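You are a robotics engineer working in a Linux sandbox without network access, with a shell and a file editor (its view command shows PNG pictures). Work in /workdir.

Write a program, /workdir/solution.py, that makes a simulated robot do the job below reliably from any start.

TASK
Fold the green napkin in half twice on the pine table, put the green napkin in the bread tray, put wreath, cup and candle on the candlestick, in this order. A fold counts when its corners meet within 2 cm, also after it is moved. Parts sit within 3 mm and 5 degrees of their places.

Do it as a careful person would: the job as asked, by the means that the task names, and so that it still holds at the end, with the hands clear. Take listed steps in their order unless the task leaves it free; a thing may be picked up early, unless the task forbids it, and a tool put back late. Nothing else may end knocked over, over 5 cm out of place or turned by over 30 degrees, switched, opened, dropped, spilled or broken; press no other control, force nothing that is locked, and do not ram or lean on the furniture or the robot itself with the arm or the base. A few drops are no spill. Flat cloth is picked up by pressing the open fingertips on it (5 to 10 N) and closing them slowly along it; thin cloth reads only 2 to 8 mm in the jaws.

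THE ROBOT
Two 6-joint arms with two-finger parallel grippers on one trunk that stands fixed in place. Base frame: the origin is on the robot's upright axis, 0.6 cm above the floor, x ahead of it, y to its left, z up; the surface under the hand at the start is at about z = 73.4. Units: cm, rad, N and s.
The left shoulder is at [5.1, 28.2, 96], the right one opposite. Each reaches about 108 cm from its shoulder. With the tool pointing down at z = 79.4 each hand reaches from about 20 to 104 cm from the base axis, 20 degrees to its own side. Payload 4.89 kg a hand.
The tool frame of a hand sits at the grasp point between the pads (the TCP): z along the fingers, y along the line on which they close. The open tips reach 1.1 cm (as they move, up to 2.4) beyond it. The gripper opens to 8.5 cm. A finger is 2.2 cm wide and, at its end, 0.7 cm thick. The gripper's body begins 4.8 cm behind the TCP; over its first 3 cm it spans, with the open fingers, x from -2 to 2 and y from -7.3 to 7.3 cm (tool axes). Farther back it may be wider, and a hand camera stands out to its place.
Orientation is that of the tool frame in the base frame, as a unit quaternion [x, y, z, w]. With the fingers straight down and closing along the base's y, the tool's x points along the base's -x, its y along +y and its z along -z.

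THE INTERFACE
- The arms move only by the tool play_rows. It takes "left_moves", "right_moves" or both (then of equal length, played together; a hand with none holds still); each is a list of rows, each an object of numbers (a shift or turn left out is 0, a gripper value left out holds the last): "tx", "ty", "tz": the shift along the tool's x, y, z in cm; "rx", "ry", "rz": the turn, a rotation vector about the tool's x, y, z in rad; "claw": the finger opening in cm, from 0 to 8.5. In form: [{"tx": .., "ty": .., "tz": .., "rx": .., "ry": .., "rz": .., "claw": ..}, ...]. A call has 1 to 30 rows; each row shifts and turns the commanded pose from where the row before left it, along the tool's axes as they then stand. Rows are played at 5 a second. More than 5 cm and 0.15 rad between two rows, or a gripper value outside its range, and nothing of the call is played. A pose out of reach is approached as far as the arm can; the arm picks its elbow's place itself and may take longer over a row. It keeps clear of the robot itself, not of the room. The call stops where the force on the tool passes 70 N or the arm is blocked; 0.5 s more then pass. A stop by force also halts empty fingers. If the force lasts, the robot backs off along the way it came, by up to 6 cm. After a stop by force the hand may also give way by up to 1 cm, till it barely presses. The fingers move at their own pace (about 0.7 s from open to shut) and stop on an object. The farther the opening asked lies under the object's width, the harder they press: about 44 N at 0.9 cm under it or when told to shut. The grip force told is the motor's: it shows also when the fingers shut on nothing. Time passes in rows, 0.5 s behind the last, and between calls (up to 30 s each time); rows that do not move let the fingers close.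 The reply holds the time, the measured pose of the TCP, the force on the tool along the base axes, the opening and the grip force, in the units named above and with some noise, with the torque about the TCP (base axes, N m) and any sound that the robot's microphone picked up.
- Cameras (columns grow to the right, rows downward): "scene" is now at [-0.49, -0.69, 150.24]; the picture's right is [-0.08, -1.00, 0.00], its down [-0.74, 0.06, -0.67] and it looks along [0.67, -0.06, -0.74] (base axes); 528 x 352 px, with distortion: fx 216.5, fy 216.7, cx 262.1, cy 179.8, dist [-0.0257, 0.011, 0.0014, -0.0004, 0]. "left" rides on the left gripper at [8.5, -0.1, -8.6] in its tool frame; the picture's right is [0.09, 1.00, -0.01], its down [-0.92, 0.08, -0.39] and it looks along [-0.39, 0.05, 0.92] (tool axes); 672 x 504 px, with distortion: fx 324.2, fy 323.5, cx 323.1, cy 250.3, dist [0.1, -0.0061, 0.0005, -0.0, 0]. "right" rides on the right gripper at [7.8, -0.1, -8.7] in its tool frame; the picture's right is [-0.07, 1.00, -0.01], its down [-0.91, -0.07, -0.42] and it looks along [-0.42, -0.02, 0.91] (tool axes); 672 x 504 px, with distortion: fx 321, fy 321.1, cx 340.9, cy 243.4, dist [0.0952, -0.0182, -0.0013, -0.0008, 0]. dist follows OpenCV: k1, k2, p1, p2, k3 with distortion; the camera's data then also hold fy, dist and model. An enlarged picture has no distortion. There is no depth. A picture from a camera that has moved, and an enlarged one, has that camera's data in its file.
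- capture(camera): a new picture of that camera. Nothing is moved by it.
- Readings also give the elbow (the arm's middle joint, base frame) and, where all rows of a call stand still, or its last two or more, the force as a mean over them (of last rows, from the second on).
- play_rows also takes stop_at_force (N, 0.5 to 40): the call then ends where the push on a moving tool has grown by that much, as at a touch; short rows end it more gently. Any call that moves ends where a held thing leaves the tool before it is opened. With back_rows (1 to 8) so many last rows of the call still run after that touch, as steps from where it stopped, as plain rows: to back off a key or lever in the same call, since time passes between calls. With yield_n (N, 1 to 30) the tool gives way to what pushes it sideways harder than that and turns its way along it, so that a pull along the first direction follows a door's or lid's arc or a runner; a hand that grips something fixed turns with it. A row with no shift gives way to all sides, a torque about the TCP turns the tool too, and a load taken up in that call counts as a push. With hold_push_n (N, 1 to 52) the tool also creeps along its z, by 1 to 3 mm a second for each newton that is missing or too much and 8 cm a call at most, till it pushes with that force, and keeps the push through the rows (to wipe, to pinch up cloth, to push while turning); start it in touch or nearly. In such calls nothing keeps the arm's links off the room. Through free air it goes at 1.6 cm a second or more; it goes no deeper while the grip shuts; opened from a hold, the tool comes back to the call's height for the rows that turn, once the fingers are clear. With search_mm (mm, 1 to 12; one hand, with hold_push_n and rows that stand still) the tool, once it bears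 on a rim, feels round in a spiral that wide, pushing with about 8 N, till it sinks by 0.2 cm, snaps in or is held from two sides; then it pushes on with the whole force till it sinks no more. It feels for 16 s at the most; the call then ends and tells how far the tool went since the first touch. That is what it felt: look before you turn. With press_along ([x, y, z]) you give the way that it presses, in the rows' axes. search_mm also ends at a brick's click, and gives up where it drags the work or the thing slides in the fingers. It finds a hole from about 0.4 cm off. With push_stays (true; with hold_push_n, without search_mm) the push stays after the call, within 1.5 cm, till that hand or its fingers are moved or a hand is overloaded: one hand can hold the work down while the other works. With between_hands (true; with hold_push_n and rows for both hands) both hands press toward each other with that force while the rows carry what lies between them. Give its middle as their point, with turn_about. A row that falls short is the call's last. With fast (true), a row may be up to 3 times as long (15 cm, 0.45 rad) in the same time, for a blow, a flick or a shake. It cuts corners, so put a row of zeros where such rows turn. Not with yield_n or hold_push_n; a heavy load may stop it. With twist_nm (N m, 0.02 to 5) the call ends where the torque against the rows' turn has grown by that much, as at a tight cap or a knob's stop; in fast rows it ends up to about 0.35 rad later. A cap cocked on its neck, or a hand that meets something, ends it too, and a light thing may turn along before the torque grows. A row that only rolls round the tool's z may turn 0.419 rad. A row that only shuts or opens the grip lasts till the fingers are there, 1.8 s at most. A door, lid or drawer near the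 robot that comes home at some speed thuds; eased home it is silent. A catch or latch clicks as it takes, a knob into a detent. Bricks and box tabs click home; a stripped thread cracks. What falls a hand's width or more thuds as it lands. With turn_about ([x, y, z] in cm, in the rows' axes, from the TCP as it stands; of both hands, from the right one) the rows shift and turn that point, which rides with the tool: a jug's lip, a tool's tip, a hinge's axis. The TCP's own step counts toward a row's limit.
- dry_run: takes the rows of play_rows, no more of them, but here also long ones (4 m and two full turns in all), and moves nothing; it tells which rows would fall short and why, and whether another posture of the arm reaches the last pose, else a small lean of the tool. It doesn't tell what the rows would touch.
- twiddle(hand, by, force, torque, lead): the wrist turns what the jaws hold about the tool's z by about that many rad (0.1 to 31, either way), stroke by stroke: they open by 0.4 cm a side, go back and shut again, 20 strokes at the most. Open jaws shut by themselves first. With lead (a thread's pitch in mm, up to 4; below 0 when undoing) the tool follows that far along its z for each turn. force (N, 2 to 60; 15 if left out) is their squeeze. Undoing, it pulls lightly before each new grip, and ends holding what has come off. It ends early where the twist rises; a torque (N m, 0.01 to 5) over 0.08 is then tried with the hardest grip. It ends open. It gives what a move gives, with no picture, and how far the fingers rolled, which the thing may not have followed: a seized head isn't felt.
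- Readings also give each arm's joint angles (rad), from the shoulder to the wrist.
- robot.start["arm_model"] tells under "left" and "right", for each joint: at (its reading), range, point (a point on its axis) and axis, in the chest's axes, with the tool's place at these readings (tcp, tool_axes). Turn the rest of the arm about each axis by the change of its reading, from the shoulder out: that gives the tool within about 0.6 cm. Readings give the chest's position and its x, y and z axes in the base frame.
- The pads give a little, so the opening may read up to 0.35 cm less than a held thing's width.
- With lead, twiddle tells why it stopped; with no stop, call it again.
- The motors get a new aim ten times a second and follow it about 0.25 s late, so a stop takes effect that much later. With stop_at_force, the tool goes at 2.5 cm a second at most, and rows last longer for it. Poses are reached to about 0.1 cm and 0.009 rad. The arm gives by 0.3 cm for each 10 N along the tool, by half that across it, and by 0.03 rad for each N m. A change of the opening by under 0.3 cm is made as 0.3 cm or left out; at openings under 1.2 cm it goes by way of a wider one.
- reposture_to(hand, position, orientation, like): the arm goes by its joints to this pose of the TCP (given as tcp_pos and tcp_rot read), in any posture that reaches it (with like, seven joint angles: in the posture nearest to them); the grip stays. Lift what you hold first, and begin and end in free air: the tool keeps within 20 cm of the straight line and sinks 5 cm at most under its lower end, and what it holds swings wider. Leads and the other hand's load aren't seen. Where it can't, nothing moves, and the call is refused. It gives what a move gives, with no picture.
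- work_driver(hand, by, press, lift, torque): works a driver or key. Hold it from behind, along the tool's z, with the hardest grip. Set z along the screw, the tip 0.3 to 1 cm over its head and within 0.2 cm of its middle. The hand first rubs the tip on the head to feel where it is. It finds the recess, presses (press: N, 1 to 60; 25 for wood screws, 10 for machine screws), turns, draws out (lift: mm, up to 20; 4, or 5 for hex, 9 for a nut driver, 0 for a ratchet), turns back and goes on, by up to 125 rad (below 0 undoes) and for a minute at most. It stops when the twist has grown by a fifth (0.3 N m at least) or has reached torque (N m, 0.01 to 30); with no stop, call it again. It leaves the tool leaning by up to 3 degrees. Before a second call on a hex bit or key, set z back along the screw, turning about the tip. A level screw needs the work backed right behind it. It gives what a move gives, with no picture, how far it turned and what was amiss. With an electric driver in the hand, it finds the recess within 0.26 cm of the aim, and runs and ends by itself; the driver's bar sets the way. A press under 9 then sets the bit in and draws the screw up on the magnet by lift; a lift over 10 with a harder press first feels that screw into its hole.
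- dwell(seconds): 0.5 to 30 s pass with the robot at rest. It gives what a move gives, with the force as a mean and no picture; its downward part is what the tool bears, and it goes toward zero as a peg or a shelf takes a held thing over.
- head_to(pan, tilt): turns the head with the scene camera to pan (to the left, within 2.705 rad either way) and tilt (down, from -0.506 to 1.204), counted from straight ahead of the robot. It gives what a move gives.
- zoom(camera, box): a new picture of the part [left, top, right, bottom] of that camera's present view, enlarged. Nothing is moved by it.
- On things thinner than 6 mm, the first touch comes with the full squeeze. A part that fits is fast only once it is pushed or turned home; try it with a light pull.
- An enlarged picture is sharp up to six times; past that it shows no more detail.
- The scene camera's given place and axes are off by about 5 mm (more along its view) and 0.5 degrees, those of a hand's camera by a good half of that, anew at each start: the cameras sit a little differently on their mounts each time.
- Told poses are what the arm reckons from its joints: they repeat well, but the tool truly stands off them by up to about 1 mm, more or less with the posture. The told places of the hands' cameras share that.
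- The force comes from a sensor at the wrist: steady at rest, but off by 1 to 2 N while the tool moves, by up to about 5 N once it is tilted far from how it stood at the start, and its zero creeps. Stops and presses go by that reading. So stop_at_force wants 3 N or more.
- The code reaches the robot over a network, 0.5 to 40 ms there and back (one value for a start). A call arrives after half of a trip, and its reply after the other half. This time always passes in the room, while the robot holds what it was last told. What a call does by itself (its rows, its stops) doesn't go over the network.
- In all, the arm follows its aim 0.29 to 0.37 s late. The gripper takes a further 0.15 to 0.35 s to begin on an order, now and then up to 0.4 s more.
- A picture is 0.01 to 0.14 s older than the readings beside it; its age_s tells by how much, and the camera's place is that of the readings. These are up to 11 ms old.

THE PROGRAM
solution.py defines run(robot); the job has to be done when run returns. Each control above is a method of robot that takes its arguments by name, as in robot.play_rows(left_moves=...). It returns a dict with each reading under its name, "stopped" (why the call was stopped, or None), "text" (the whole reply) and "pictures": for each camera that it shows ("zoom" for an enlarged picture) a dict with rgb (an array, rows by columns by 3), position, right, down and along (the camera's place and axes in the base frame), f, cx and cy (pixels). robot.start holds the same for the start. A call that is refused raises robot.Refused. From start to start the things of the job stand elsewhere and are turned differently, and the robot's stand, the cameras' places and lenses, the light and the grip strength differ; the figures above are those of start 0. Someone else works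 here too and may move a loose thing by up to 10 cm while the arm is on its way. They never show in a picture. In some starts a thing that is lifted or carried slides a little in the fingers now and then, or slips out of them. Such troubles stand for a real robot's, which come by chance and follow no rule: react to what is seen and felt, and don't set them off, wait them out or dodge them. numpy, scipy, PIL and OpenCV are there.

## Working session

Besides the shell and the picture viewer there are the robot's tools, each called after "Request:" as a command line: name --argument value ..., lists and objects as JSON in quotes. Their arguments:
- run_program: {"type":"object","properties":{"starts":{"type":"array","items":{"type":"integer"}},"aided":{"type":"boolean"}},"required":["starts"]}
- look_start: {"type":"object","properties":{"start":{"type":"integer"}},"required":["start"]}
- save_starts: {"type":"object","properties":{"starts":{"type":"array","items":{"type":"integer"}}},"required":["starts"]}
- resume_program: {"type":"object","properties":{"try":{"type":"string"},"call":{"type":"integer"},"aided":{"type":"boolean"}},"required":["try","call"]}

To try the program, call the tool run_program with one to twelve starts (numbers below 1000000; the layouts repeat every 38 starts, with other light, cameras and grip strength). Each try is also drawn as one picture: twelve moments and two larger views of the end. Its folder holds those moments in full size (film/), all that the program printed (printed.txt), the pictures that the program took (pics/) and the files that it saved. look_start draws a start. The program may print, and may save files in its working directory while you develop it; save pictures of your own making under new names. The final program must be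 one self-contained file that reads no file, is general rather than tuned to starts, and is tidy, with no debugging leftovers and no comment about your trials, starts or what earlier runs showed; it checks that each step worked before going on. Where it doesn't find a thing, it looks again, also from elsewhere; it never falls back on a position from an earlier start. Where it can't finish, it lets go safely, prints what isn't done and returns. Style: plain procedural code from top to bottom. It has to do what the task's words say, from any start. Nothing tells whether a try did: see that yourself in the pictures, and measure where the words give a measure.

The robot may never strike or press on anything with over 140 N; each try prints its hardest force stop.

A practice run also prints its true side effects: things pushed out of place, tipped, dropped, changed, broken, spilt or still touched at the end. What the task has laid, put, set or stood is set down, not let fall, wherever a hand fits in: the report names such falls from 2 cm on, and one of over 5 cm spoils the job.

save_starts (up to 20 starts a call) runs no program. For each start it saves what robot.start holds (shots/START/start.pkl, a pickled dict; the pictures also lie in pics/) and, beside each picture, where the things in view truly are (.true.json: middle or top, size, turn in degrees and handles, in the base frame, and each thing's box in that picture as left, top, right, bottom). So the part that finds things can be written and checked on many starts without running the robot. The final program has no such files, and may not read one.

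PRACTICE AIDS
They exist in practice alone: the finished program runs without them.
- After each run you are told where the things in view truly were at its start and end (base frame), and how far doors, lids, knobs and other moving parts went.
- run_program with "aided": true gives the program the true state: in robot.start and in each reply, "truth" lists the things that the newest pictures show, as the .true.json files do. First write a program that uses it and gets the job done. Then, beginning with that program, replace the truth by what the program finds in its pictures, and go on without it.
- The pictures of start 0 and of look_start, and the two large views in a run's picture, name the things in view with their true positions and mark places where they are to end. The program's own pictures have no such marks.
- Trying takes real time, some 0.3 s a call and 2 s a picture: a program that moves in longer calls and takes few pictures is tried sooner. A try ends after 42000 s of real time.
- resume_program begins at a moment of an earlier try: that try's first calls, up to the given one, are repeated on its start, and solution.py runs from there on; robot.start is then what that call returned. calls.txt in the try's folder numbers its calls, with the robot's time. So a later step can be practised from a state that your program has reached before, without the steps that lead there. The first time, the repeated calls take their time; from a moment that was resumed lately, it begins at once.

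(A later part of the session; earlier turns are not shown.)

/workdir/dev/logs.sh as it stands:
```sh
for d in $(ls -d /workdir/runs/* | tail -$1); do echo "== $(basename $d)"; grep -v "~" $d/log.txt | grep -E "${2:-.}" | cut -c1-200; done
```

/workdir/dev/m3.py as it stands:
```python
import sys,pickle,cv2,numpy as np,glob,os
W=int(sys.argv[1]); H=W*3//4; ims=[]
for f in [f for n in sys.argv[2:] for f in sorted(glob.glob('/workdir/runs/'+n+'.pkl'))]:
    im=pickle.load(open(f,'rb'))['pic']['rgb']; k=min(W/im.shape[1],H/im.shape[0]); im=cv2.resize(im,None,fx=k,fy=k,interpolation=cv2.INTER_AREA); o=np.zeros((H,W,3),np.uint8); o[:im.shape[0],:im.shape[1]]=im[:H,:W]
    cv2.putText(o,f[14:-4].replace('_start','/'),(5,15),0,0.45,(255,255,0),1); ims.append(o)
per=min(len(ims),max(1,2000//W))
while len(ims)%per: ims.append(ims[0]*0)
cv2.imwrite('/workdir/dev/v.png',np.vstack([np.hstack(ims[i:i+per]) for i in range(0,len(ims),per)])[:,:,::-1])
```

```bash
cd /workdir/dev && sh logs.sh 4 'pull|freed|rim|ENDED|Stopped|gap' | cut -c1-150; python3 m3.py 500 '033_start*/02[02]_free_napkin_left' '033_start*/*track_outline_scene'
```

```text
== 033_start11
  tray gap -1.18
  t 40.3 ENDED out of reach ['left hand out of reach, approached as far as the arm can: row 14 (row 14: joint 3 at its end (1 is at the shoulder); sho
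  rim 0.56
t 48.9   pull 7.9,13.3 5.4,-26.6 44.5,-29.2 47.9,10.7 top 0.7 [-1.1, -0.3, 9.1] [-0.3, 4.0, 0.4]
t 50.0   pull 7.9,12.7 6.1,-27.2 44.3,-29.5 47.8,10.6 top 1.0 [-0.6, -1.6, 9.0] [-0.1, 5.3, 0.2]
t 51.1   pull 8.0,12.4 6.3,-27.5 44.0,-29.8 48.0,10.3 top 1.0 [1.5, -3.3, 10.9] [-1.2, 7.1, 0.2]
t 52.2   pull 8.0,12.2 6.5,-27.7 44.0,-30.0 48.0,10.3 top 1.1 [1.1, -3.1, 10.4] [-1.4, 7.4, -0.2]
t 53.3   pull 8.0,12.3 6.4,-27.6 43.9,-29.6 48.0,10.3 top 1.4 [-0.1, -0.4, 10.5] [-0.2, 0.0, 0.1]
t 54.4   pull 8.0,12.3 6.4,-27.6 43.9,-29.6 48.0,10.3 top 1.4 [0.4, 0.0, 10.7] [-0.1, 1.2, 0.2]
t 55.5   pull 8.0,12.3 6.4,-27.6 43.9,-29.6 48.0,10.3 top 1.4 [0.3, -0.7, 10.3] [0.1, 0.9, 0.5]
t 56.5   pull 8.0,12.3 6.4,-27.6 43.9,-29.6 48.0,10.3 top 1.4 [0.0, -0.3, 10.3] [-0.1, 1.4, 0.4]
  t 59.5 ENDED stopped in row 3 (left hand): the held thing left the tool; the commanded pose i ['left hand out of reach, approached as far as the arm
t 63.4 freed 8.0,12.3 6.4,-27.6 43.9,-29.6 48.0,10.3 top 1.0 2.25 [-0.42, -3.8, -0.13]
== 033_start14
  tray gap -0.47
  rim 0.61
t 52.0   pull 3.5,24.5 6.0,-15.4 44.2,-14.3 43.5,25.7 top 1.2 [-0.2, -0.6, 9.8] [-0.2, 3.3, -0.2]
t 53.1   pull 3.6,24.4 6.2,-15.5 43.6,-14.9 43.6,25.1 top 1.4 [-0.6, -1.4, 9.6] [-0.1, 5.1, -0.2]
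t 54.3   pull 3.8,24.4 6.2,-15.6 43.0,-15.5 43.8,24.6 top 1.6 [-0.3, -3.2, 9.2] [-0.4, 7.1, 0.5]
t 56.0   pull 3.8,24.3 6.2,-15.6 42.7,-15.8 43.8,24.2 top 1.7 [-0.3, -4.0, 9.2] [-0.8, 8.2, 2.1]
t 57.4   pull 4.0,24.3 6.2,-15.6 42.4,-16.3 44.0,23.8 top 1.7 [-0.9, -5.3, 10.9] [0.9, 9.8, 0.6]
t 58.5   pull 4.0,24.3 6.3,-15.7 42.3,-16.4 44.0,23.6 top 1.7 [-0.3, -2.1, 9.9] [-0.9, 1.5, 0.1]
t 59.7   pull 4.0,24.3 6.3,-15.7 42.3,-16.4 44.0,23.6 top 1.8 [-0.3, -2.2, 9.9] [-0.1, 1.9, 0.3]
t 60.9   pull 4.0,24.3 6.3,-15.7 42.3,-16.4 44.0,23.6 top 1.8 [-0.7, -2.3, 10.0] [-1.0, 1.8, 0.1]
  t 63.8 ENDED stopped in row 3 (left hand): the held thing left the tool; the commanded pose i [] ['free_napkin', 'park', 'rise', 'move', 'follow']
t 66.8 freed 4.1,24.4 6.0,-15.6 42.3,-16.4 44.0,23.6 top 1.7 2.92 [-0.04, -3.51, -0.31]
== 033_start900003
  tray gap -1.09
  t 40.8 ENDED out of reach ['left hand out of reach, approached as far as the arm can: row 14 (row 14: joint 3 at its end (1 is at the shoulder); sho
  rim 0.56
t 49.3   pull 8.1,13.0 5.9,-26.9 44.5,-29.2 48.0,10.6 top 1.0 [-2.4, 1.8, 29.1] [-0.6, 5.4, -0.8]
t 50.4   pull 8.1,12.8 6.1,-27.1 44.4,-29.5 48.0,10.6 top 1.0 [-2.2, 1.5, 29.2] [0.0, 6.8, -0.2]
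t 51.5   pull 8.2,12.7 6.2,-27.2 44.3,-29.8 48.1,10.4 top 1.0 [-2.2, 1.3, 28.7] [-2.5, 7.6, 1.4]
t 52.5   pull 8.2,12.7 6.2,-27.2 44.3,-30.0 48.1,10.4 top 1.0 [-2.1, 0.7, 28.4] [-1.4, 8.1, -0.2]
t 54.5   pull 8.2,12.7 6.1,-27.2 44.2,-29.9 48.2,10.3 top 1.1 [-1.7, 0.5, 28.2] [-2.8, 0.1, 2.2]
t 55.6   pull 8.2,12.7 6.1,-27.2 44.2,-29.9 48.2,10.3 top 1.1 [-1.9, 0.5, 28.3] [0.7, 2.7, 3.2]
t 56.7   pull 8.2,12.7 6.1,-27.2 44.2,-29.9 48.2,10.3 top 1.1 [-2.1, 0.4, 28.4] [0.2, 2.1, 3.0]
t 57.8   pull 8.2,12.7 6.1,-27.2 44.2,-29.9 48.2,10.3 top 1.1 [-2.0, 0.6, 28.3] [0.5, 2.8, 3.3]
  t 61.9 ENDED stopped in row 4 (left hand): the held thing left the tool; the commanded pose i ['left hand out of reach, approached as far as the arm
t 65.9 freed 8.2,12.7 6.1,-27.2 44.3,-29.7 48.2,10.4 top 1.0 2.43 [-0.47, -4.01, -0.11]
== 033_start900006
  tray gap -0.46
  rim 0.6
t 49.5   pull 3.2,22.4 7.7,-15.9 43.6,-15.5 43.2,24.5 top 2.5 [-2.5, 0.3, 27.2] [0.4, 8.6, -0.5]
t 50.6   pull 3.2,22.6 7.6,-15.9 43.6,-15.6 43.3,24.4 top 2.2 [-1.1, -0.9, 24.6] [-0.1, 10.0, 1.5]
t 51.7   pull 3.3,22.7 7.6,-15.9 43.5,-15.7 43.3,24.3 top 2.2 [0.0, -4.2, 21.6] [-0.2, 11.0, -0.6]
t 52.7   pull 3.3,22.8 7.5,-15.8 43.4,-15.8 43.3,24.2 top 2.0 [0.9, -6.2, 18.3] [0.5, 11.6, -0.4]
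t 53.8   pull 3.3,22.8 7.9,-15.7 43.3,-15.9 43.3,24.1 top 2.2 [1.1, 0.0, 8.6] [-2.1, 1.9, 1.3]
t 54.9   pull 3.3,22.8 7.9,-15.7 43.3,-15.9 43.3,24.1 top 2.2 [0.8, 0.5, 8.0] [-0.3, 2.0, -0.6]
t 56.0   pull 3.3,22.8 7.9,-15.7 43.3,-15.9 43.3,24.1 top 2.2 [0.7, 0.1, 7.6] [0.1, 2.7, 0.2]
t 57.0   pull 3.3,22.8 7.9,-15.7 43.3,-15.9 43.3,24.1 top 2.2 [0.9, 0.2, 8.1] [0.3, 1.7, 0.6]
  t 59.9 ENDED stopped in row 3 (left hand): the held thing left the tool; the commanded pose i [] ['free_napkin', 'park', 'rise', 'move', 'follow']
```

View /workdir/dev/v.png

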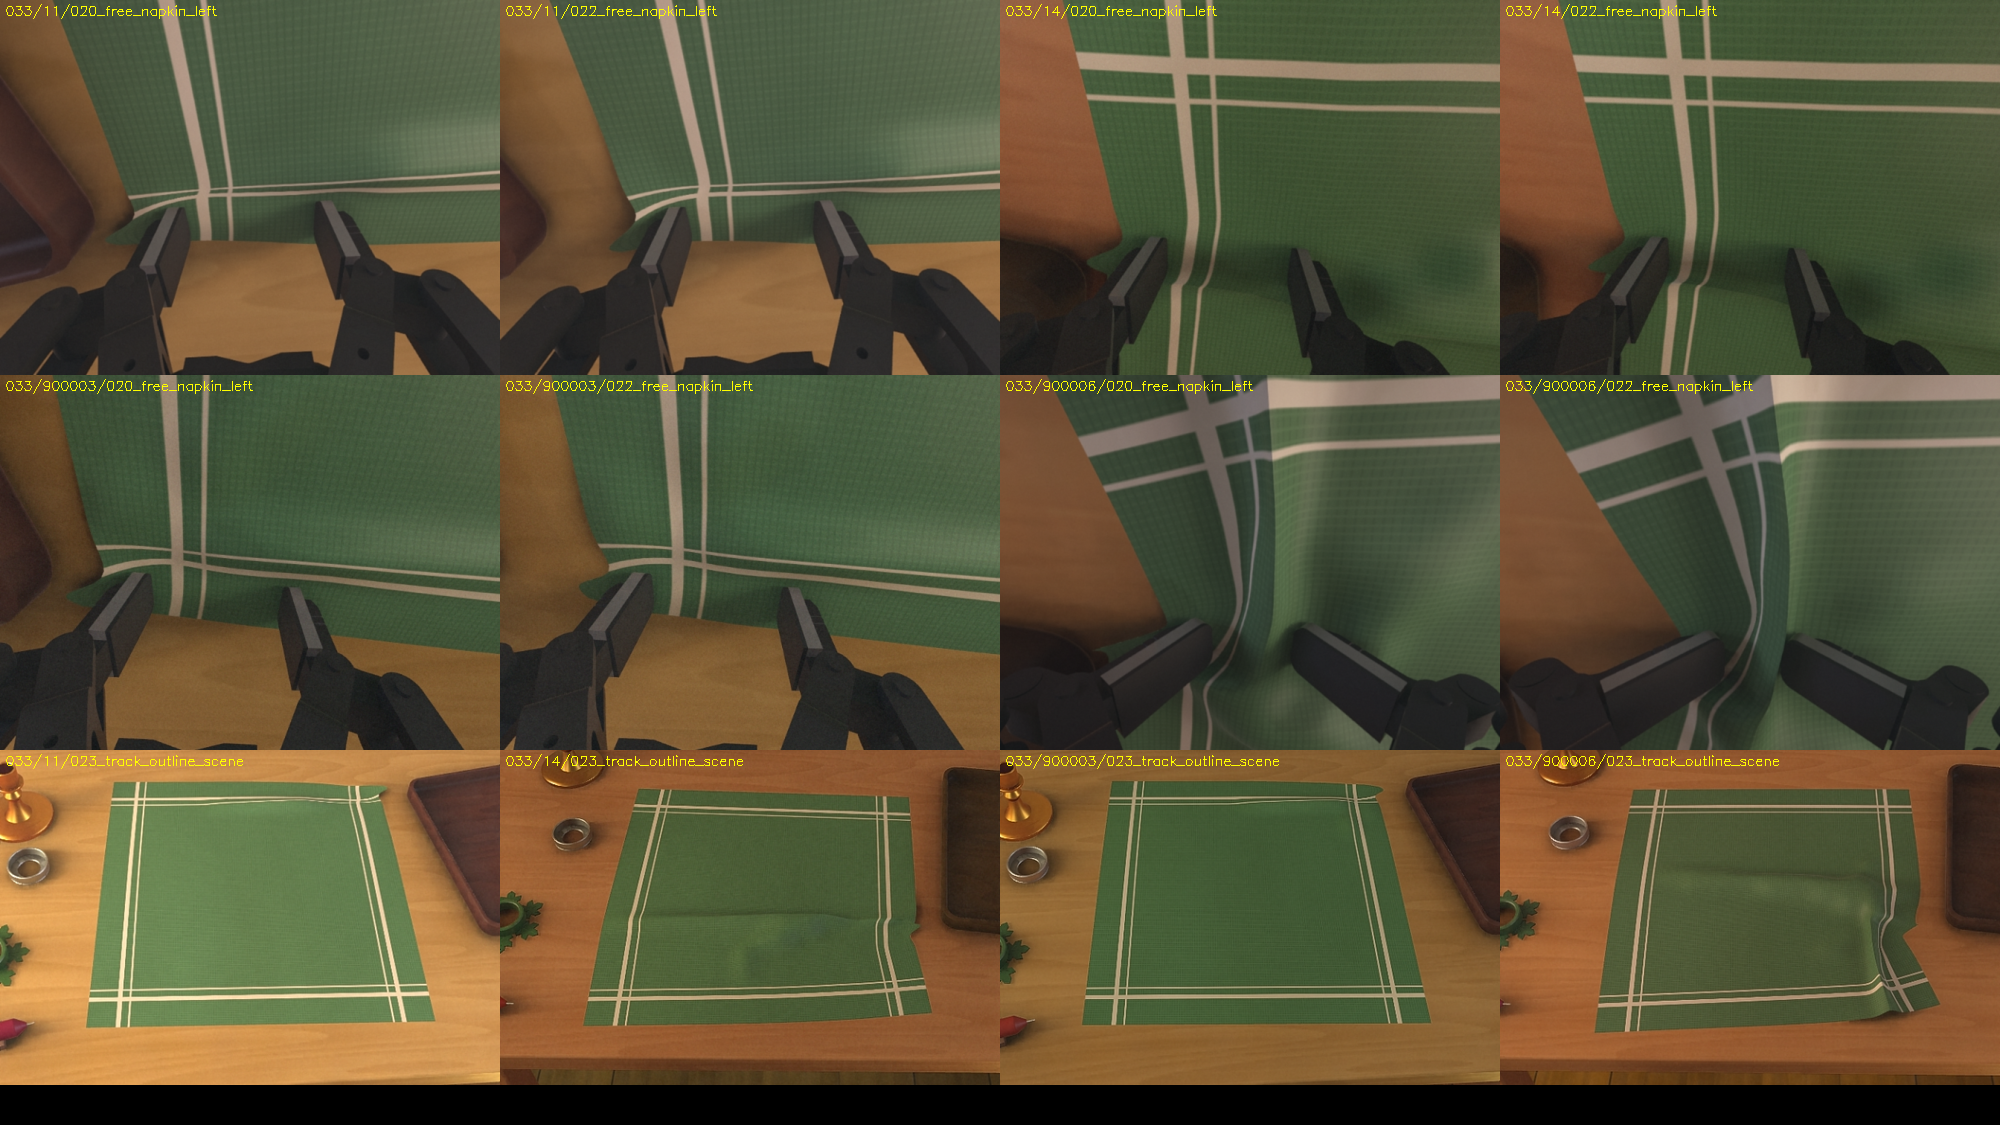

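```bash
cd /workdir/dev; ls; cat mk.sh; cat ../p4.py 2>/dev/null || cat p4.py; wc -l src/*; cat src/00_head.py src/10_motion.py
```

```text
all.txt
c1.py
e1.py
e10.py
e11.py
e12.py
e13.py
e14.py
e15.py
e16.py
e17.py
e18.py
e19.py
e2.py
e20.py
e21.py
e3.py
e4.py
e5.py
e6.py
e7.py
e8.py
e9.py
ed.py
fs.py
geo.py
ld.py
lib0.py
lib1.py
logs.sh
m0.png
m12.png
m24.png
m3.py
m36.png
mk.sh
mont.py
mont2.py
p1.py
p2.py
p3.py
p4.py
src
t14.py
t15.py
t16.py
t17.py
t18.py
t19.py
t20.py
t_c.py
t_cal.py
t_col.py
t_col2.py
t_det.py
t_e.py
t_k.py
t_w.py
t_x.py
tr.py
v.png
cd /workdir/dev/src; cat [0-9]*.py dbg.py $1 > /workdir/solution.py; python3 -m pyflakes /workdir/solution.py 2>/dev/null || python3 -m py_compile /workdir/solution.py

def variant(job):
    c = TRUTH['green napkin']['centre'][:2] if job.robot.aided else [0, 0]
    LAY=[[70.9, -5.0], [61.0, -8.6], [56.6, -6.2], [63.4, -2.4], [62.1, -0.1], [53.4, 5.3], [60.6, -7.3], [69.4, 1.2], [60.2, -3.7], [59.6, 4.9], [63.7, 0.3], [57.2, -4.5], [64.5, 8.7], [77.2, 5.5], [64.3, 5.0], [65.1, -1.2], [69.9, -9.0], [62.5, -3.6], [64.2, -1.8], [71.9, -10.3], [58.7, 8.0], [53.4, 6.7], [69.6, -4.9], [69.9, -6.3], [59.3, 2.8], [60.9, 0.0], [72.8, 15.9], [61.3, -5.6], [66.6, 4.6], [73.0, -4.9], [50.6, 8.1], [62.3, -12.4], [58.7, -5.6], [58.6, -10.3], [71.6, 2.3], [68.0, -6.0], [69.2, 2.9], [63.1, -9.3]]
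    n = int(np.argmin(np.linalg.norm(np.array(LAY) - c, axis=1)))
    if job.robot.aided:
        s = {240.3: 11, 216.7: 14, 242.5: 900003, 287.1: 900006}.get(round(float(job.now['pictures']['scene']['f']), 1), 0)
        V.update(steps=2, free=1, pin=30 if s > 100 else 10)
    print('variant', n, V1, V2)
   42 src/00_head.py
  162 src/10_motion.py
   97 src/20_pictures.py
  122 src/25_things.py
  158 src/30_survey.py
  380 src/40_cloth.py
  338 src/60_parts.py
   31 src/90_run.py
   51 src/dbg.py
 1381 total
"""Folds the napkin twice, lays it in the tray, and puts wreath, cup and candle on the candlestick.

Lengths are in cm and angles in rad. Places are given in the table frame: its origin lies on the
near edge of the table top, x points across the table away from the robot, y to the left, z up.
"""
from types import SimpleNamespace

import cv2
import numpy as np
from scipy import ndimage
from scipy.optimize import least_squares
from scipy.signal import fftconvolve
from scipy.spatial.transform import Rotation

HANDS = ("left", "right")
CAMERAS = ("scene", *HANDS)
SIDE = {"left": 1, "right": -1}
UP = np.array([0.0, 0.0, 1.0])
DOWN = np.diag([-1.0, 1.0, -1.0])   # tool axes with the fingers straight down
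CLEAR = 16.0                        # height at which a hand passes over everything on the table
PITCH = 0.25                        # spacing of the points on a map of the table
SLANT = 0.67                        # lean that puts a hand's camera straight above its fingertips

# Nominal shapes. A round thing is known by a circle (radius, height) and by its colour in a band of radii;
# all its circular edges lie in the range of rims. A seat's height is a share of the candlestick's.
STICK = SimpleNamespace(name="candlestick", radius=4.8, height=0.3, colour="brass", band=(0.0, 4.6), rims=(4.4, 5.2))
WREATH = SimpleNamespace(name="wreath", radius=2.2, height=1.5, colour="leaf", band=(2.2, 4.0), rims=(1.85, 2.8),
                         width=5.2, grip=1.15, seat=0.10)
CUP = SimpleNamespace(name="cup", radius=2.65, height=1.5, colour="grey", band=(1.2, 2.7), rims=(2.2, 2.95),
                      width=5.4, grip=0.95, seat=0.74)
SOCKET_RIMS = (0.95, 1.45)
CANDLE_WIDTH = 2.1
NAPKIN_WIDTH = 40.0
NAPKIN_COLOUR = np.array([0.735, 1.0, 0.64])
TRAY_WIDTH = 29.0

# Where to look from: a hand at this offset from the middle of the work area, or the scene camera (None).
CLOTH_VIEWS = [None, (0, 10), (0, -10)]
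TRAY_VIEWS = [None, (0, -30), (-10, -20), (5, -15)]
PART_VIEWS = [(0, 29), None, (-12, 20), (12, 20), (0, 0), (0, -25)]


# ---------------------------------------------------------------- geometry

def turn_x(angle):
    return Rotation.from_rotvec([angle, 0, 0]).as_matrix()


def turn_y(angle):
    return Rotation.from_rotvec([0, angle, 0]).as_matrix()


def turn_z(angle):
    return Rotation.from_rotvec([0, 0, angle]).as_matrix()


def along(angle):
    """The level unit vector with this heading."""
    return np.stack([np.cos(angle), np.sin(angle), 0 * angle], axis=-1)


def heading_of(vector):
    return float(np.arctan2(vector[1], vector[0]))


def wrap(angle, period=2 * np.pi):
    return (angle + period / 2) % period - period / 2


def at_height(point, z):
    return np.array([point[0], point[1], z], float)


def lean_and_yaw(axes):
    """Tool axes as a lean from straight down (two numbers) and a yaw."""
    pivot = np.cross(UP, -axes[:, 2])
    sine = np.linalg.norm(pivot)
    lean = pivot / max(sine, 1e-9) * np.arctan2(sine, -axes[2, 2])
    level = Rotation.from_rotvec(-lean).as_matrix() @ axes @ DOWN
    return np.array([lean[0], lean[1], heading_of(level[:, 0])])


def between(start, end, share):
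    """A pose on the way between two others. The yaw never passes the wrist's stop."""
    a, b = lean_and_yaw(start[1]), lean_and_yaw(end[1])
    lean_x, lean_y, yaw = a + share * (b - a)
    axes = Rotation.from_rotvec([lean_x, lean_y, 0]).as_matrix() @ turn_z(yaw) @ DOWN
    return start[0] + share * (end[0] - start[0]), axes


def tip_reach(opening):
    return float(np.interp(opening, [0, 2, 4, 6, 8.5], [2.46, 2.47, 2.31, 1.95, 1.15]))


def tips_at(point, axes, opening=0.0):
    """The tool pose that has the middle between the fingertips at this point."""
    return np.asarray(point, float) - axes[:, 2] * tip_reach(opening), axes


# ---------------------------------------------------------------- moving

def pose(job, hand):
    """The tool's place and axes in the table frame."""
    axes = Rotation.from_quat(job.now[hand + "_tcp_rot"]).as_matrix()
    return (job.now[hand + "_tcp_pos"] - job.origin) @ job.axes, job.axes.T @ axes


def gap(job, hand):
    return job.now[hand + "_finger_gap"]


def rows_through(start, poses, claws):
    rows = []
    for goal, claw in zip(poses, claws):
        shift = (goal[0] - start[0]) @ start[1]
        turn = Rotation.from_matrix(start[1].T @ goal[1]).as_rotvec()
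        row = dict(zip(("tx", "ty", "tz", "rx", "ry", "rz"), map(float, [*shift, *turn])))
        if claw is not None:
            row["claw"] = float(claw)
        rows.append(row)
        start = goal
    return rows


def play(job, rows, **options):
    """Plays rows for one or both hands. Returns why they ended early, or None."""
    for first in range(0, len(next(iter(rows.values()))), 30):
        moves = {hand + "_moves": some[first:first + 30] for hand, some in rows.items()}
        job.now = job.robot.play_rows(**moves, **options)
        if job.now["stopped"]:
            return job.now["stopped"]
        if "out of reach" in job.now["text"]:
            return "out of reach"
    return None


def follow(job, paths, claws=None, **options):
    """Takes each hand through its list of poses, one row for each."""
    rows = {}
    for hand, poses in paths.items():
        openings = claws if isinstance(claws, list) else [claws] * len(poses)
        rows[hand] = rows_through(pose(job, hand), poses, openings)
    return play(job, rows, **options)


def move(job, goals, step=4.5, claw=None, **options):
    """Takes each hand straight to its goal pose."""
    count = 1
    for hand, goal in goals.items():
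        way = [between(pose(job, hand), goal, k / 8) for k in range(9)]
        turn = 8 * max(Rotation.from_matrix(a[1].T @ b[1]).magnitude() for a, b in zip(way, way[1:]))
        length = np.linalg.norm(way[-1][0] - way[0][0])
        count = max(count, int(np.ceil(length / step)), int(np.ceil(turn / 0.14)))
    paths = {hand: [between(pose(job, hand), goal, (k + 1) / count) for k in range(count)]
             for hand, goal in goals.items()}
    return follow(job, paths, claw, **options)


def shift(job, hands, by, **options):
    return move(job, {hand: (pose(job, hand)[0] + by, pose(job, hand)[1]) for hand in hands}, **options)


def in_reach(job, paths):
    """Whether the hands could go through these poses from where they are."""
    moves = {}
    for hand, poses in paths.items():
        way = [pose(job, hand)]
        for goal in poses:
            way += [between(way[-1], goal, share) for share in (1 / 3, 2 / 3, 1)]
        moves[hand + "_moves"] = rows_through(way[0], way[1:], [None] * len(way))
    return "fall short" not in job.robot.dry_run(**moves)["text"]


def clear_of_stick(job, poses):
    """Whether a hand in these poses keeps off the candlestick. Balls stand for fingers, body and camera."""
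    balls = np.array([[0, 0, 0, 3], [0, 4, -5, 3], [0, -4, -5, 3], [0, 0, -10, 4.5], [0, 0, -17, 5.5], [8.7, 0, -9.7, 2.6]])
    for place, axes in poses:
        centres = place + balls[:, :3] @ axes.T - job.socket
        centres[:, 2] = np.maximum(centres[:, 2], 0)
        if np.any(np.linalg.norm(centres, axis=1) < balls[:, 3] + 2.8):
            return False
    return True


def set_claw(job, hand, opening):
    return play(job, {hand: [{"claw": opening}, {}, {}]})


def rise(job, hands, **options):
    low = [hand for hand in hands if pose(job, hand)[0][2] < CLEAR - 1]
    if low:
        move(job, {hand: (at_height(pose(job, hand)[0], CLEAR), pose(job, hand)[1]) for hand in low}, **options)


def park(job, hands=HANDS):
    """Raises the hands out of the scene camera's view of the table."""
    rise(job, hands)
    goals = {}
    for hand in hands:
        place = at_height((np.array([52.0, 27.0 * SIDE[hand], 0]) - job.origin) @ job.axes, 45)
        if np.linalg.norm(place - pose(job, hand)[0]) > 3:
            goals[hand] = place, turn_z(np.clip(lean_and_yaw(pose(job, hand)[1])[2], -2.2, 2.2)) @ DOWN
    if goals:
        move(job, goals)
```

```bash
cd /workdir/dev; cat src/40_cloth.py
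```

```text
# ---------------------------------------------------------------- sliding the napkin

def free_napkin(job):
    """If the tray touches the napkin, it may pinch it. Then holds the cloth down and eases the tray off."""
    tray = search(job, "tray", TRAY_VIEWS, find_tray)
    hem = np.linspace(*job.napkin[1:3], 81)
    print("  tray gap", outside(hem, tray).min())  #DBG
    if outside(hem, tray).min() > 0.3:
        return
    nearest, heading = hem[np.clip(outside(hem, tray).argmin(), 3, 77)], near_hem(job.napkin)[1]
    hold = tips_at(at_height(nearest, 0.3) + turn_z(heading) @ [0, 5.5, 0], turn_z(heading) @ DOWN, 6)
    axes = turn_z(tray_heading(tray))
    x, y, _ = (nearest - tray.mean(axis=0)) @ axes
    half = np.max((tray - tray.mean(axis=0)) @ axes[:, 1])
    rim = tips_at(at_height(tray.mean(axis=0), 1.1) + axes @ [np.clip(x, 5 - half, half - 5), 1 - half, 0], axes @ DOWN)
    if not in_reach(job, {"left": [hold], "right": [rim]}):
        return
    hover(job, {"left": hold, "right": rim})
    move(job, {"left": hold, "right": rim}, step=1.2)
    play(job, {"left": [{}] * 4}, hold_push_n=V["pin"], push_stays=True)
    set_claw(job, "right", 0)
    print("  rim", gap(job, "right"))  #DBG
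    for k in range(8):
        shift(job, ["right"], turn_z(heading) @ [0, -0.5, 0], step=0.3, stop_at_force=20)
        napkin_truth(job, "  pull", job.now["left_wrist_force"], job.now["right_wrist_force"])  #DBG
        if k % 2: look(job, "left")
    set_claw(job, "right", 4)
    park(job)
    find_napkin(job)
    napkin_truth(job, "freed", outside(hem, find_tray(job, look_at_table(job))).min(), tc(job, "tray") - tray.mean(axis=0) if fresh(job) else "")  #DBG


def look_round(job):
    """Notes where the candlestick stands, and maps how far each place is from the nearest thing beside the napkin."""
    job.socket = at_height(search(job, STICK.name, [None, *PART_VIEWS], find_round_thing, STICK), 2 * STICK.radius)
    park(job)
    points, _, masks = table_map(job, look_at_table(job), 0.8)
    free = masks["bare"] | (outside(points, job.napkin) < 1) & ~masks["dark"] | (points[..., 0] < 1)
    taken = ndimage.binary_opening(~free, iterations=2)
    job.room = (ndimage.distance_transform_edt(~taken) - ndimage.distance_transform_edt(taken)) * PITCH


def plan_slide(job, turn, forward):
    """Shifts for the steps of a turn about the napkin's middle that keep it off the things round it."""
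    centre = job.napkin.mean(axis=0)
    count = int(np.ceil(max(abs(turn) / 0.057, abs(forward) / 0.9, 4)))
    hem = np.vstack([np.linspace(*side, 20) for side in sides(job.napkin)])
    detours, steps = grid(np.zeros(3), 10, 0.5), grid(np.zeros(3), 1, 0.5)
    effort = 0.5 * (steps ** 2).sum(axis=2)
    costs = [1e6 * np.any(detours, axis=2)]
    for share in np.arange(1, count + 1) / count:
        points = moved(hem, centre, turn * share, [forward * share, 0, 0]) + detours[:, :, None]
        cells = np.moveaxis(points - job.middle, -1, 0)[:2] / PITCH + len(job.room) // 2
        room = ndimage.map_coordinates(job.room, cells, order=1, mode="nearest").min(axis=2)
        crowding = np.maximum(2.5 - room, 0) ** 2 + np.maximum(-3 - points[..., 0].min(axis=2), 0) ** 2
        costs.append(ndimage.grey_erosion(costs[-1], structure=-effort, mode="nearest") + crowding)
    aside = 0.02 * (centre[1] + detours[..., 1]) ** 2   # both hands reach best straight ahead
    way = [detours.reshape(-1, 3)[np.argmin(costs[-1] + aside + 1e6 * np.abs(detours[..., 0]))]]
    for cost in costs[-2::-1]:
        step = detours - way[0]
        total = cost + 0.5 * (step ** 2).sum(axis=2) + 1e6 * (np.abs(step).max(axis=2) > 1)
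        way.insert(0, detours.reshape(-1, 3)[np.argmin(total)])
    way = np.array(way)
    way[1:-1] = (way[:-2] + way[1:-1] + way[2:]) / 3
    print("  plan", turn, forward, way[count // 3, :2], way[-1, :2], costs[-1][20].min())  #DBG
    return [(turn * k / count, detour + [forward * k / count, 0, 0]) for k, detour in enumerate(way)]


def near_hem(corners):
    """The middle of the side that is to go over the table's edge, and the heading from there into the cloth."""
    return (corners[0] + corners[1]) / 2, heading_of(corners[3] - corners[0])


def near_corner(corners):
    """The corner that is to go over the table's edge, and the heading from there into the cloth."""
    return corners[0], heading_of(sum((corners[k] - corners[0]) / np.linalg.norm(corners[k] - corners[0]) for k in (1, 3)))


def hover(job, presses):
    """Brings the half-open hands over the places where they are to press."""
    rise(job, presses)
    for z in (CLEAR - 2, 7):
        move(job, {hand: (place + z * UP, axes) for hand, (place, axes) in presses.items()}, claw=6)


def slide(job, presses, turn, forward):
    """Presses the fingertips lightly on the napkin, and turns and shifts it on the table."""
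    centre, way = job.napkin.mean(axis=0), plan_slide(job, turn, forward)
    move(job, presses, step=1.2, claw=6)
    paths = {hand: [(moved(pose(job, hand)[0], centre, angle, by), turn_z(angle) @ pose(job, hand)[1]) for angle, by in way]
             for hand in presses}
    follow(job, paths, hold_push_n=4.5)
    shift(job, presses, 7 * UP, step=3)
    job.napkin = moved(job.napkin, centre, *way[-1])


def slide_to_edge(job, leading_part, overhang, spots):
    """Slides the napkin till a part of it sticks out over the table's edge.

    A hand's spot on the cloth is a place (x, y) and a yaw, counted from that part.
    """
    slides = 0
    for _ in range(10):
        find_napkin(job)
        napkin_truth(job, "~slide", job.napkin[:, :2].round(1), job.dbg)  #DBG
        anchor, heading = leading_part(job.napkin)
        front = job.napkin[job.napkin[:, 0] < anchor[0] + 5, 0]
        if np.abs(front + overhang).max() < 0.3 + 0.15 * slides and abs(heading) < 0.1:
            napkin_truth(job, "at edge", slides)  #DBG
            return
        presses = {hand: tips_at(at_height(anchor, 0.3) + turn_z(heading) @ [x, y, 0], turn_z(heading + yaw) @ DOWN, 6)
                   for hand, (x, y, yaw) in spots.items()}
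        if any(np.linalg.norm(pose(job, hand)[0] - presses[hand][0] - 7 * UP) > 2 for hand in presses):
            hover(job, presses)
        else:
            ahead = moved(anchor, job.napkin.mean(axis=0), -heading, 0)[0]
            slide(job, presses, -heading, -ahead - overhang - 0.2)
            slides += 1
    raise RuntimeError("the napkin could not be brought to the table's edge")


# ---------------------------------------------------------------- folding

def jaws_at(hand, point, tilt, skew=0.0, opening=0.0, heading=0.0):
    """The tool pose that has the jaws across a hem, with the near fingertip at a point (the far one if opening < 0).

    Tilt leans the fingers along the heading; skew leans them outward, which lifts the camera at the outer side.
    """
    frame = turn_z(heading) @ turn_y(-tilt)
    axes = frame @ turn_x(SIDE[hand] * skew) @ turn_z(-SIDE[hand] * np.pi / 2) @ DOWN
    return tips_at(point + frame @ [opening / 2, 0, 0.9 * abs(np.sin(skew))], axes, abs(opening))


def scoop(job, grips, overhang):
    """Brings one finger of each hand up under the cloth that sticks out over the edge, and shuts the other on it."""
    def at(x, z, opening):
        return {hand: jaws_at(hand, np.array([x, grip.y, z]), 0.65, grip.skew, opening) for hand, grip in grips.items()}

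    move(job, at(-overhang - 1.4, 6, 8), claw=8)
    move(job, at(-overhang - 1.4, -overhang - 0.7, 8), step=2.5)
    move(job, at(-0.6, -overhang - 0.7, 8), step=1)
    move(job, at(-0.6, 0.5, 8), step=0.7)
    openings = [7, 6, 5, 4, 3, 2, 0, 0, 0, 0]
    follow(job, {hand: [at(0.2 - 0.1 * opening, 0.5, opening)[hand] for opening in openings] for hand in grips}, openings)


def holds_cloth(job, hands):
    return all(0.05 < gap(job, hand) < 1 for hand in hands)


def on_hem(left_end, right_end, inset):
    """The point of a hem that lies this far from its left end, or from its right end if the inset is negative."""
    return (left_end if inset > 0 else right_end) + inset * along(heading_of(right_end - left_end))


def choose_grip(job, hand, inset, least_skew):
    """Where a hand takes the near hem, and leans that keep the whole fold in reach and clear of the candlestick."""
    x, y, _ = on_hem(*job.napkin[:2], inset)
    leans = [(skew, tilt) for skew in least_skew + np.arange(0, 0.75, 0.1) for tilt in np.arange(-0.7, 0.05, 0.1)]
    for skew, tilt in sorted(leans, key=sum):
        way = [(-3.6, 6, 0.65, 8), (-3.6, -2.9, 0.65, 8), (0, 16, 0.3, 0), (22, 7, tilt, 0), (26, 1, tilt, 0),
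               (30, 1, tilt, 0), (34.5, 2, tilt, 0), (33.5, 8, tilt / 2, 0)]
        poses = [jaws_at(hand, np.array([ahead, y, z]), lean, skew, opening) for ahead, z, lean, opening in way]
        if clear_of_stick(job, poses) and in_reach(job, {hand: poses}):
            print("  grip", hand, y, -x, skew, tilt)  #DBG
            return SimpleNamespace(y=y, depth=-x, inset=inset, skew=skew, tilt=tilt)
    raise RuntimeError("the napkin's hem is out of the hands' reach")


def take_hem(job, insets, least_skew):
    """Takes the near hem with both hands."""
    rise(job, HANDS)
    move(job, {hand: jaws_at(hand, np.array([4, job.napkin[:2, 1].mean() + 18 * SIDE[hand], 13]), 0.3) for hand in HANDS})
    grips = {hand: choose_grip(job, hand, inset, least_skew) for hand, inset in zip(HANDS, insets)}
    scoop(job, grips, 2)
    napkin_truth(job, "~closed", gap(job, "left"), gap(job, "right"))  #DBG
    return grips


def hem_to(job, grips, x, z):
    move(job, {hand: jaws_at(hand, np.array([x, grip.y, z]), 0.3, grip.skew) for hand, grip in grips.items()}, step=1.5)


def lay_back(job, grips):
    """Lays the hem down again, lets go, and draws the whole napkin back onto the table."""
    hem_to(job, grips, max(job.napkin[0, 0] + 2, -7), 1)
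    play(job, {hand: [{"claw": 3}, {}, {}] for hand in HANDS})
    shift(job, HANDS, np.array([-3, 0, 5]), step=1)
    for _ in range(3):
        park(job)
        find_napkin(job)
        napkin_truth(job, "drawn back", job.napkin[:, :2].round(1), job.dbg)  #DBG
        if job.napkin[:, 0].min() > 2:
            return
        presses = {"right": tips_at(at_height([0.1, 0.1, 0.4, 0.4] @ job.napkin, 0.3), DOWN, 6)}
        hover(job, presses)
        slide(job, presses, -near_hem(job.napkin)[1], 4 - job.napkin[:, 0].min())


def over_hem(hand, grip, lower, x, z, tilt, opening=0.0):
    """The pose that holds the upper hem x past the far hem of the lower half, with a share of the grip's tilt."""
    point = on_hem(lower[3], lower[2], grip.inset - 0.15 * np.sign(grip.inset))
    point = at_height(point, z) + (x - grip.depth - 0.1) * along(near_hem(lower)[1])
    return jaws_at(hand, point, tilt * grip.tilt, grip.skew, -opening)


def carry_hem(job, grips, lower, way, claw=None):
    follow(job, {hand: [over_hem(hand, grip, lower, *point) for point in way] for hand, grip in grips.items()}, claw)


def hem_misses(job, grips, far_hem):
    """By how much each hand's camera sees the lower hem ahead of the upper one, which reaches into its fingers."""
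    misses = []
    for hand, grip in grips.items():
        place, axes = pose(job, hand)
        ahead = hem_points(job, look(job, hand), *far_hem, 3.5) - place - tip_reach(0) * axes[:, 2]
        ahead = ahead[np.abs(ahead[:, 1]) < 8, 0]
        misses.append(np.median(ahead) - grip.depth if len(ahead) else 0.0)
        print("  hem ahead", hand, len(ahead), misses[-1])  #DBG
    return np.array(misses)


def let_go_of_hem(job, grips, lower):
    """Draws the fingers out from between the layers and pats the corners flat."""
    stroke = [(3, 1.1), (3, 1.1), (3, 1.1), (3.5, 1.1), (4.2, 1.1), (5, 1.1), (6, 1.3), (7, 2.1), (7.5, 4)]
    carry_hem(job, grips, lower, [(3, 1.1, 1, 0.75)] + [(x, z, 1, 1.5) for x, z in stroke], 1.5)
    fold_truth(job)  #DBG
    for grip in grips.values():
        grip.inset -= np.sign(grip.inset)
    carry_hem(job, grips, lower, [(x, 4.5, 1) for x in (6.5, 5, 4, 3.5)], 0)
    move(job, {hand: over_hem(hand, grip, lower, 4.2, 0, 1) for hand, grip in grips.items()}, step=0.4, stop_at_force=4)
    print("  pat", [(pose(job, h)[0] + 2.46 * pose(job, h)[1][:, 2]).round(1).tolist() for h in HANDS], [round(job.now[h + "_wrist_force"][2]) for h in HANDS])  #DBG
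    move(job, {hand: over_hem(hand, grip, lower, 4.2, 8, 0.5) for hand, grip in grips.items()}, step=2)


def lay_over(job, grips, aim):
    """Lays the held hem on the far one, landing it a given way past it, and lets go. False if a hand has lost it."""
    if not holds_cloth(job, HANDS):
        return False
    job.napkin = job.napkin - [9, 0, 0]   # lifting the hem draws the rest along
    aim = V.get("aim", aim)  #DBG
    for attempt in range(3):
        for x, z in [(20, 14), (7, 17), (0, 16)] if attempt else [(0, 16)]:
            hem_to(job, grips, x, z)
        lower = track_outline(job, (job.napkin + job.napkin[[3, 2, 2, 3]]) / 2)
        napkin_truth(job, "~lifted", lower is not None and lower[2:, :2].round(1), job.dbg)  #DBG
        if V.pop("drop", 0): set_claw(job, "right", 3); play(job, {"right": [{"tz": -2}] * 2}); set_claw(job, "right", 0)  #DBG
        if lower is None or not holds_cloth(job, HANDS):
            return False
        bad = V.pop("bad", 0); aim += bad  #DBG
        arc = [(aim + 8.75 * (share + np.sin(share * np.pi / 2) - 2), 1.1 + 7.95 * (1 - share + np.cos(share * np.pi / 2)),
                min(1.5 * share, 1)) for share in np.arange(21) / 20]
        move(job, {hand: over_hem(hand, grip, lower, *arc[0]) for hand, grip in grips.items()}, step=1.5)
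        carry_hem(job, grips, lower, arc[1:] + [(x, 1.1, 1) for x in np.linspace(aim, 3, 4)[1:]])
        napkin_truth(job, "~laid")  #DBG
        folded = lower + 3.5 * along(near_hem(lower)[1])   # the last stretch pulls the crease tight and the napkin along
        misses = hem_misses(job, grips, folded[2:])
        if V.get("once"): break  #DBG
        if abs(misses.mean() - 0.2) < 1.4 and np.ptp(misses) < 2.5 and holds_cloth(job, HANDS):
            break
        aim -= bad  #DBG
        aim += 0.45 * misses.mean()
    let_go_of_hem(job, grips, lower)
    job.napkin = folded
    return True


def fold(job, spots, insets, least_skew, aim):
    """Folds the napkin in half, its first side onto the opposite one. Then its left side counts as the first."""
    half = side_lengths(job.napkin) / [1, 2, 1, 2]
    for _ in range(3):
        look_round(job)
        slide_to_edge(job, near_hem, 2, spots)
        grips = take_hem(job, insets, least_skew)
        if lay_over(job, grips, aim):
            break
        lay_back(job, grips)
    park(job)
    find_napkin(job)
    fold_truth(job, side_lengths(job.napkin) - half)  #DBG
    if np.any(side_lengths(job.napkin) - half > [2.2, 1.4, 2.2, 1.4]):
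        raise RuntimeError("the napkin's corners do not meet")
    job.napkin = np.roll(job.napkin, 1, axis=0)


def fold_first(job):
    V.update(V1)  #DBG
    free_napkin(job)
    if V.get("free"): return  #DBG
    fold(job, {"left": (6.5, 14, -1), "right": (6.5, -14, 1)}, insets=(2, -2), least_skew=0, aim=0.5)


def fold_second(job):
    for far in (33, 30, 27, 24):
        if in_reach(job, {"right": [tips_at([far, job.napkin[:, 1].mean() + 4, 7], turn_z(2.07) @ DOWN)]}):
            break
    V.update(V2); print("  far", far)  #DBG
    fold(job, {"left": (7, 3, 0.5), "right": (far, 3, 2.07)}, insets=(2.5, 15.7), least_skew=-0.15, aim=-0.2)


# ---------------------------------------------------------------- the tray

def find_tray(job, picture):
    return find_patch(job, picture, "dark", TRAY_WIDTH, TRAY_WIDTH, 1.5)


def tray_has_moved(job, tray):
    """Whether bare table shows where the tray stood."""
    points, _, masks = table_map(job, look_at_table(job), 1.5)
    print("  bare in tray", (ndimage.binary_opening(masks["bare"], iterations=2) & (outside(points, tray) < -1.5)).sum() * PITCH ** 2)  #DBG
    return (ndimage.binary_opening(masks["bare"], iterations=2) & (outside(points, tray) < -1.5)).sum() * PITCH ** 2 > 25


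def napkin_in_tray(job, tray):
    """Whether a square of cloth lies within the tray's rim."""
    cloth = find_patch(job, look_at_table(job), "cloth", NAPKIN_WIDTH / 2, NAPKIN_WIDTH / 2, 1.5)
    print("  in tray", cloth is not None and (outside(cloth, tray).round(1), side_lengths(cloth)[:2].round(1)))  #DBG
    return cloth is not None and outside(cloth, tray).max() < 0.5


def tray_heading(tray):
    return wrap(heading_of(tray[1] - tray[0]), np.pi / 2)


def on_diagonal(tray, x, z):
    """A point over the tray's diagonal, which runs from its near left to its far right corner, and that heading."""
    heading = tray_heading(tray) - np.pi / 4
    return at_height(tray.mean(axis=0), z) + x * along(heading), heading


def over_tray(tray, x, z, tilt, opening=0.0):
    point, heading = on_diagonal(tray, x, z)
    return jaws_at("right", point, tilt, 0, opening, heading)


def lay_in_tray(job, tray):
    """Lets the hanging napkin down in the tray's far corner, draws it out along the diagonal and lets go."""
    for _ in range(4):
        move(job, {"right": over_tray(tray, 15, 30, 0.1)}, step=2.5)
        if not holds_cloth(job, ["right"]):
            return
        seen = find_tray(job, look_at_table(job))
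        if seen is not None:
            tray = seen
        check(job, "tray", tray.mean(axis=0), seen is not None, side_lengths(tray)[:2])  #DBG
        for point in [(15, 30, 0.1), (15, 26, 0.1), (-6.5, 4.5, 0.7), (-9.8, 1.5, 0.7)]:
            move(job, {"right": over_tray(tray, *point)}, step=1.5)
        if not tray_has_moved(job, tray):
            break
    napkin_truth(job, "~laid")  #DBG
    stroke = [(0, 1.5), (0, 1.5), (0.5, 1.5), (1.2, 1.5), (2, 1.7), (3, 2.3), (4, 3.5), (5, 6.5)]
    way = [(-9.8, 1.5, 0.7, 0.7)] + [(-9.8 - back, z, 0.7, 1.5) for back, z in stroke]
    follow(job, {"right": [over_tray(tray, *point) for point in way]}, 1.5)
    fold_truth(job)  #DBG
    corner, heading = on_diagonal(tray, -10.8, 7)
    move(job, {"right": tips_at(corner, turn_z(heading) @ DOWN)}, claw=0)
    shift(job, ["right"], -6.2 * UP, step=0.5, stop_at_force=4)   # pats the corners flat
    rise(job, ["right"])


def put_in_tray(job):
    """Carries the folded napkin by its four corners, so that they stay together."""
    for _ in range(4):
        tray = search(job, "tray", TRAY_VIEWS, find_tray)
        park(job)
        if napkin_in_tray(job, tray):
            look(job, "scene", tray); fold_truth(job); check(job, "napkin", tc(job, "tray") if fresh(job) else 0 * UP)  #DBG
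            job.napkin = tray
            return
        look_round(job)
        slide_to_edge(job, near_corner, 3, {"right": (9.5, 0, np.pi / 2)})
        y = job.napkin[0, 1]
        scoop(job, {"right": SimpleNamespace(y=y, skew=0)}, 3)
        napkin_truth(job, "closed", gap(job, "right"))  #DBG
        if holds_cloth(job, ["right"]):
            move(job, {"right": jaws_at("right", np.array([8, y, 30]), 0.2)}, step=2)
            lay_in_tray(job, tray)
    raise RuntimeError("the napkin does not lie in the tray")
```

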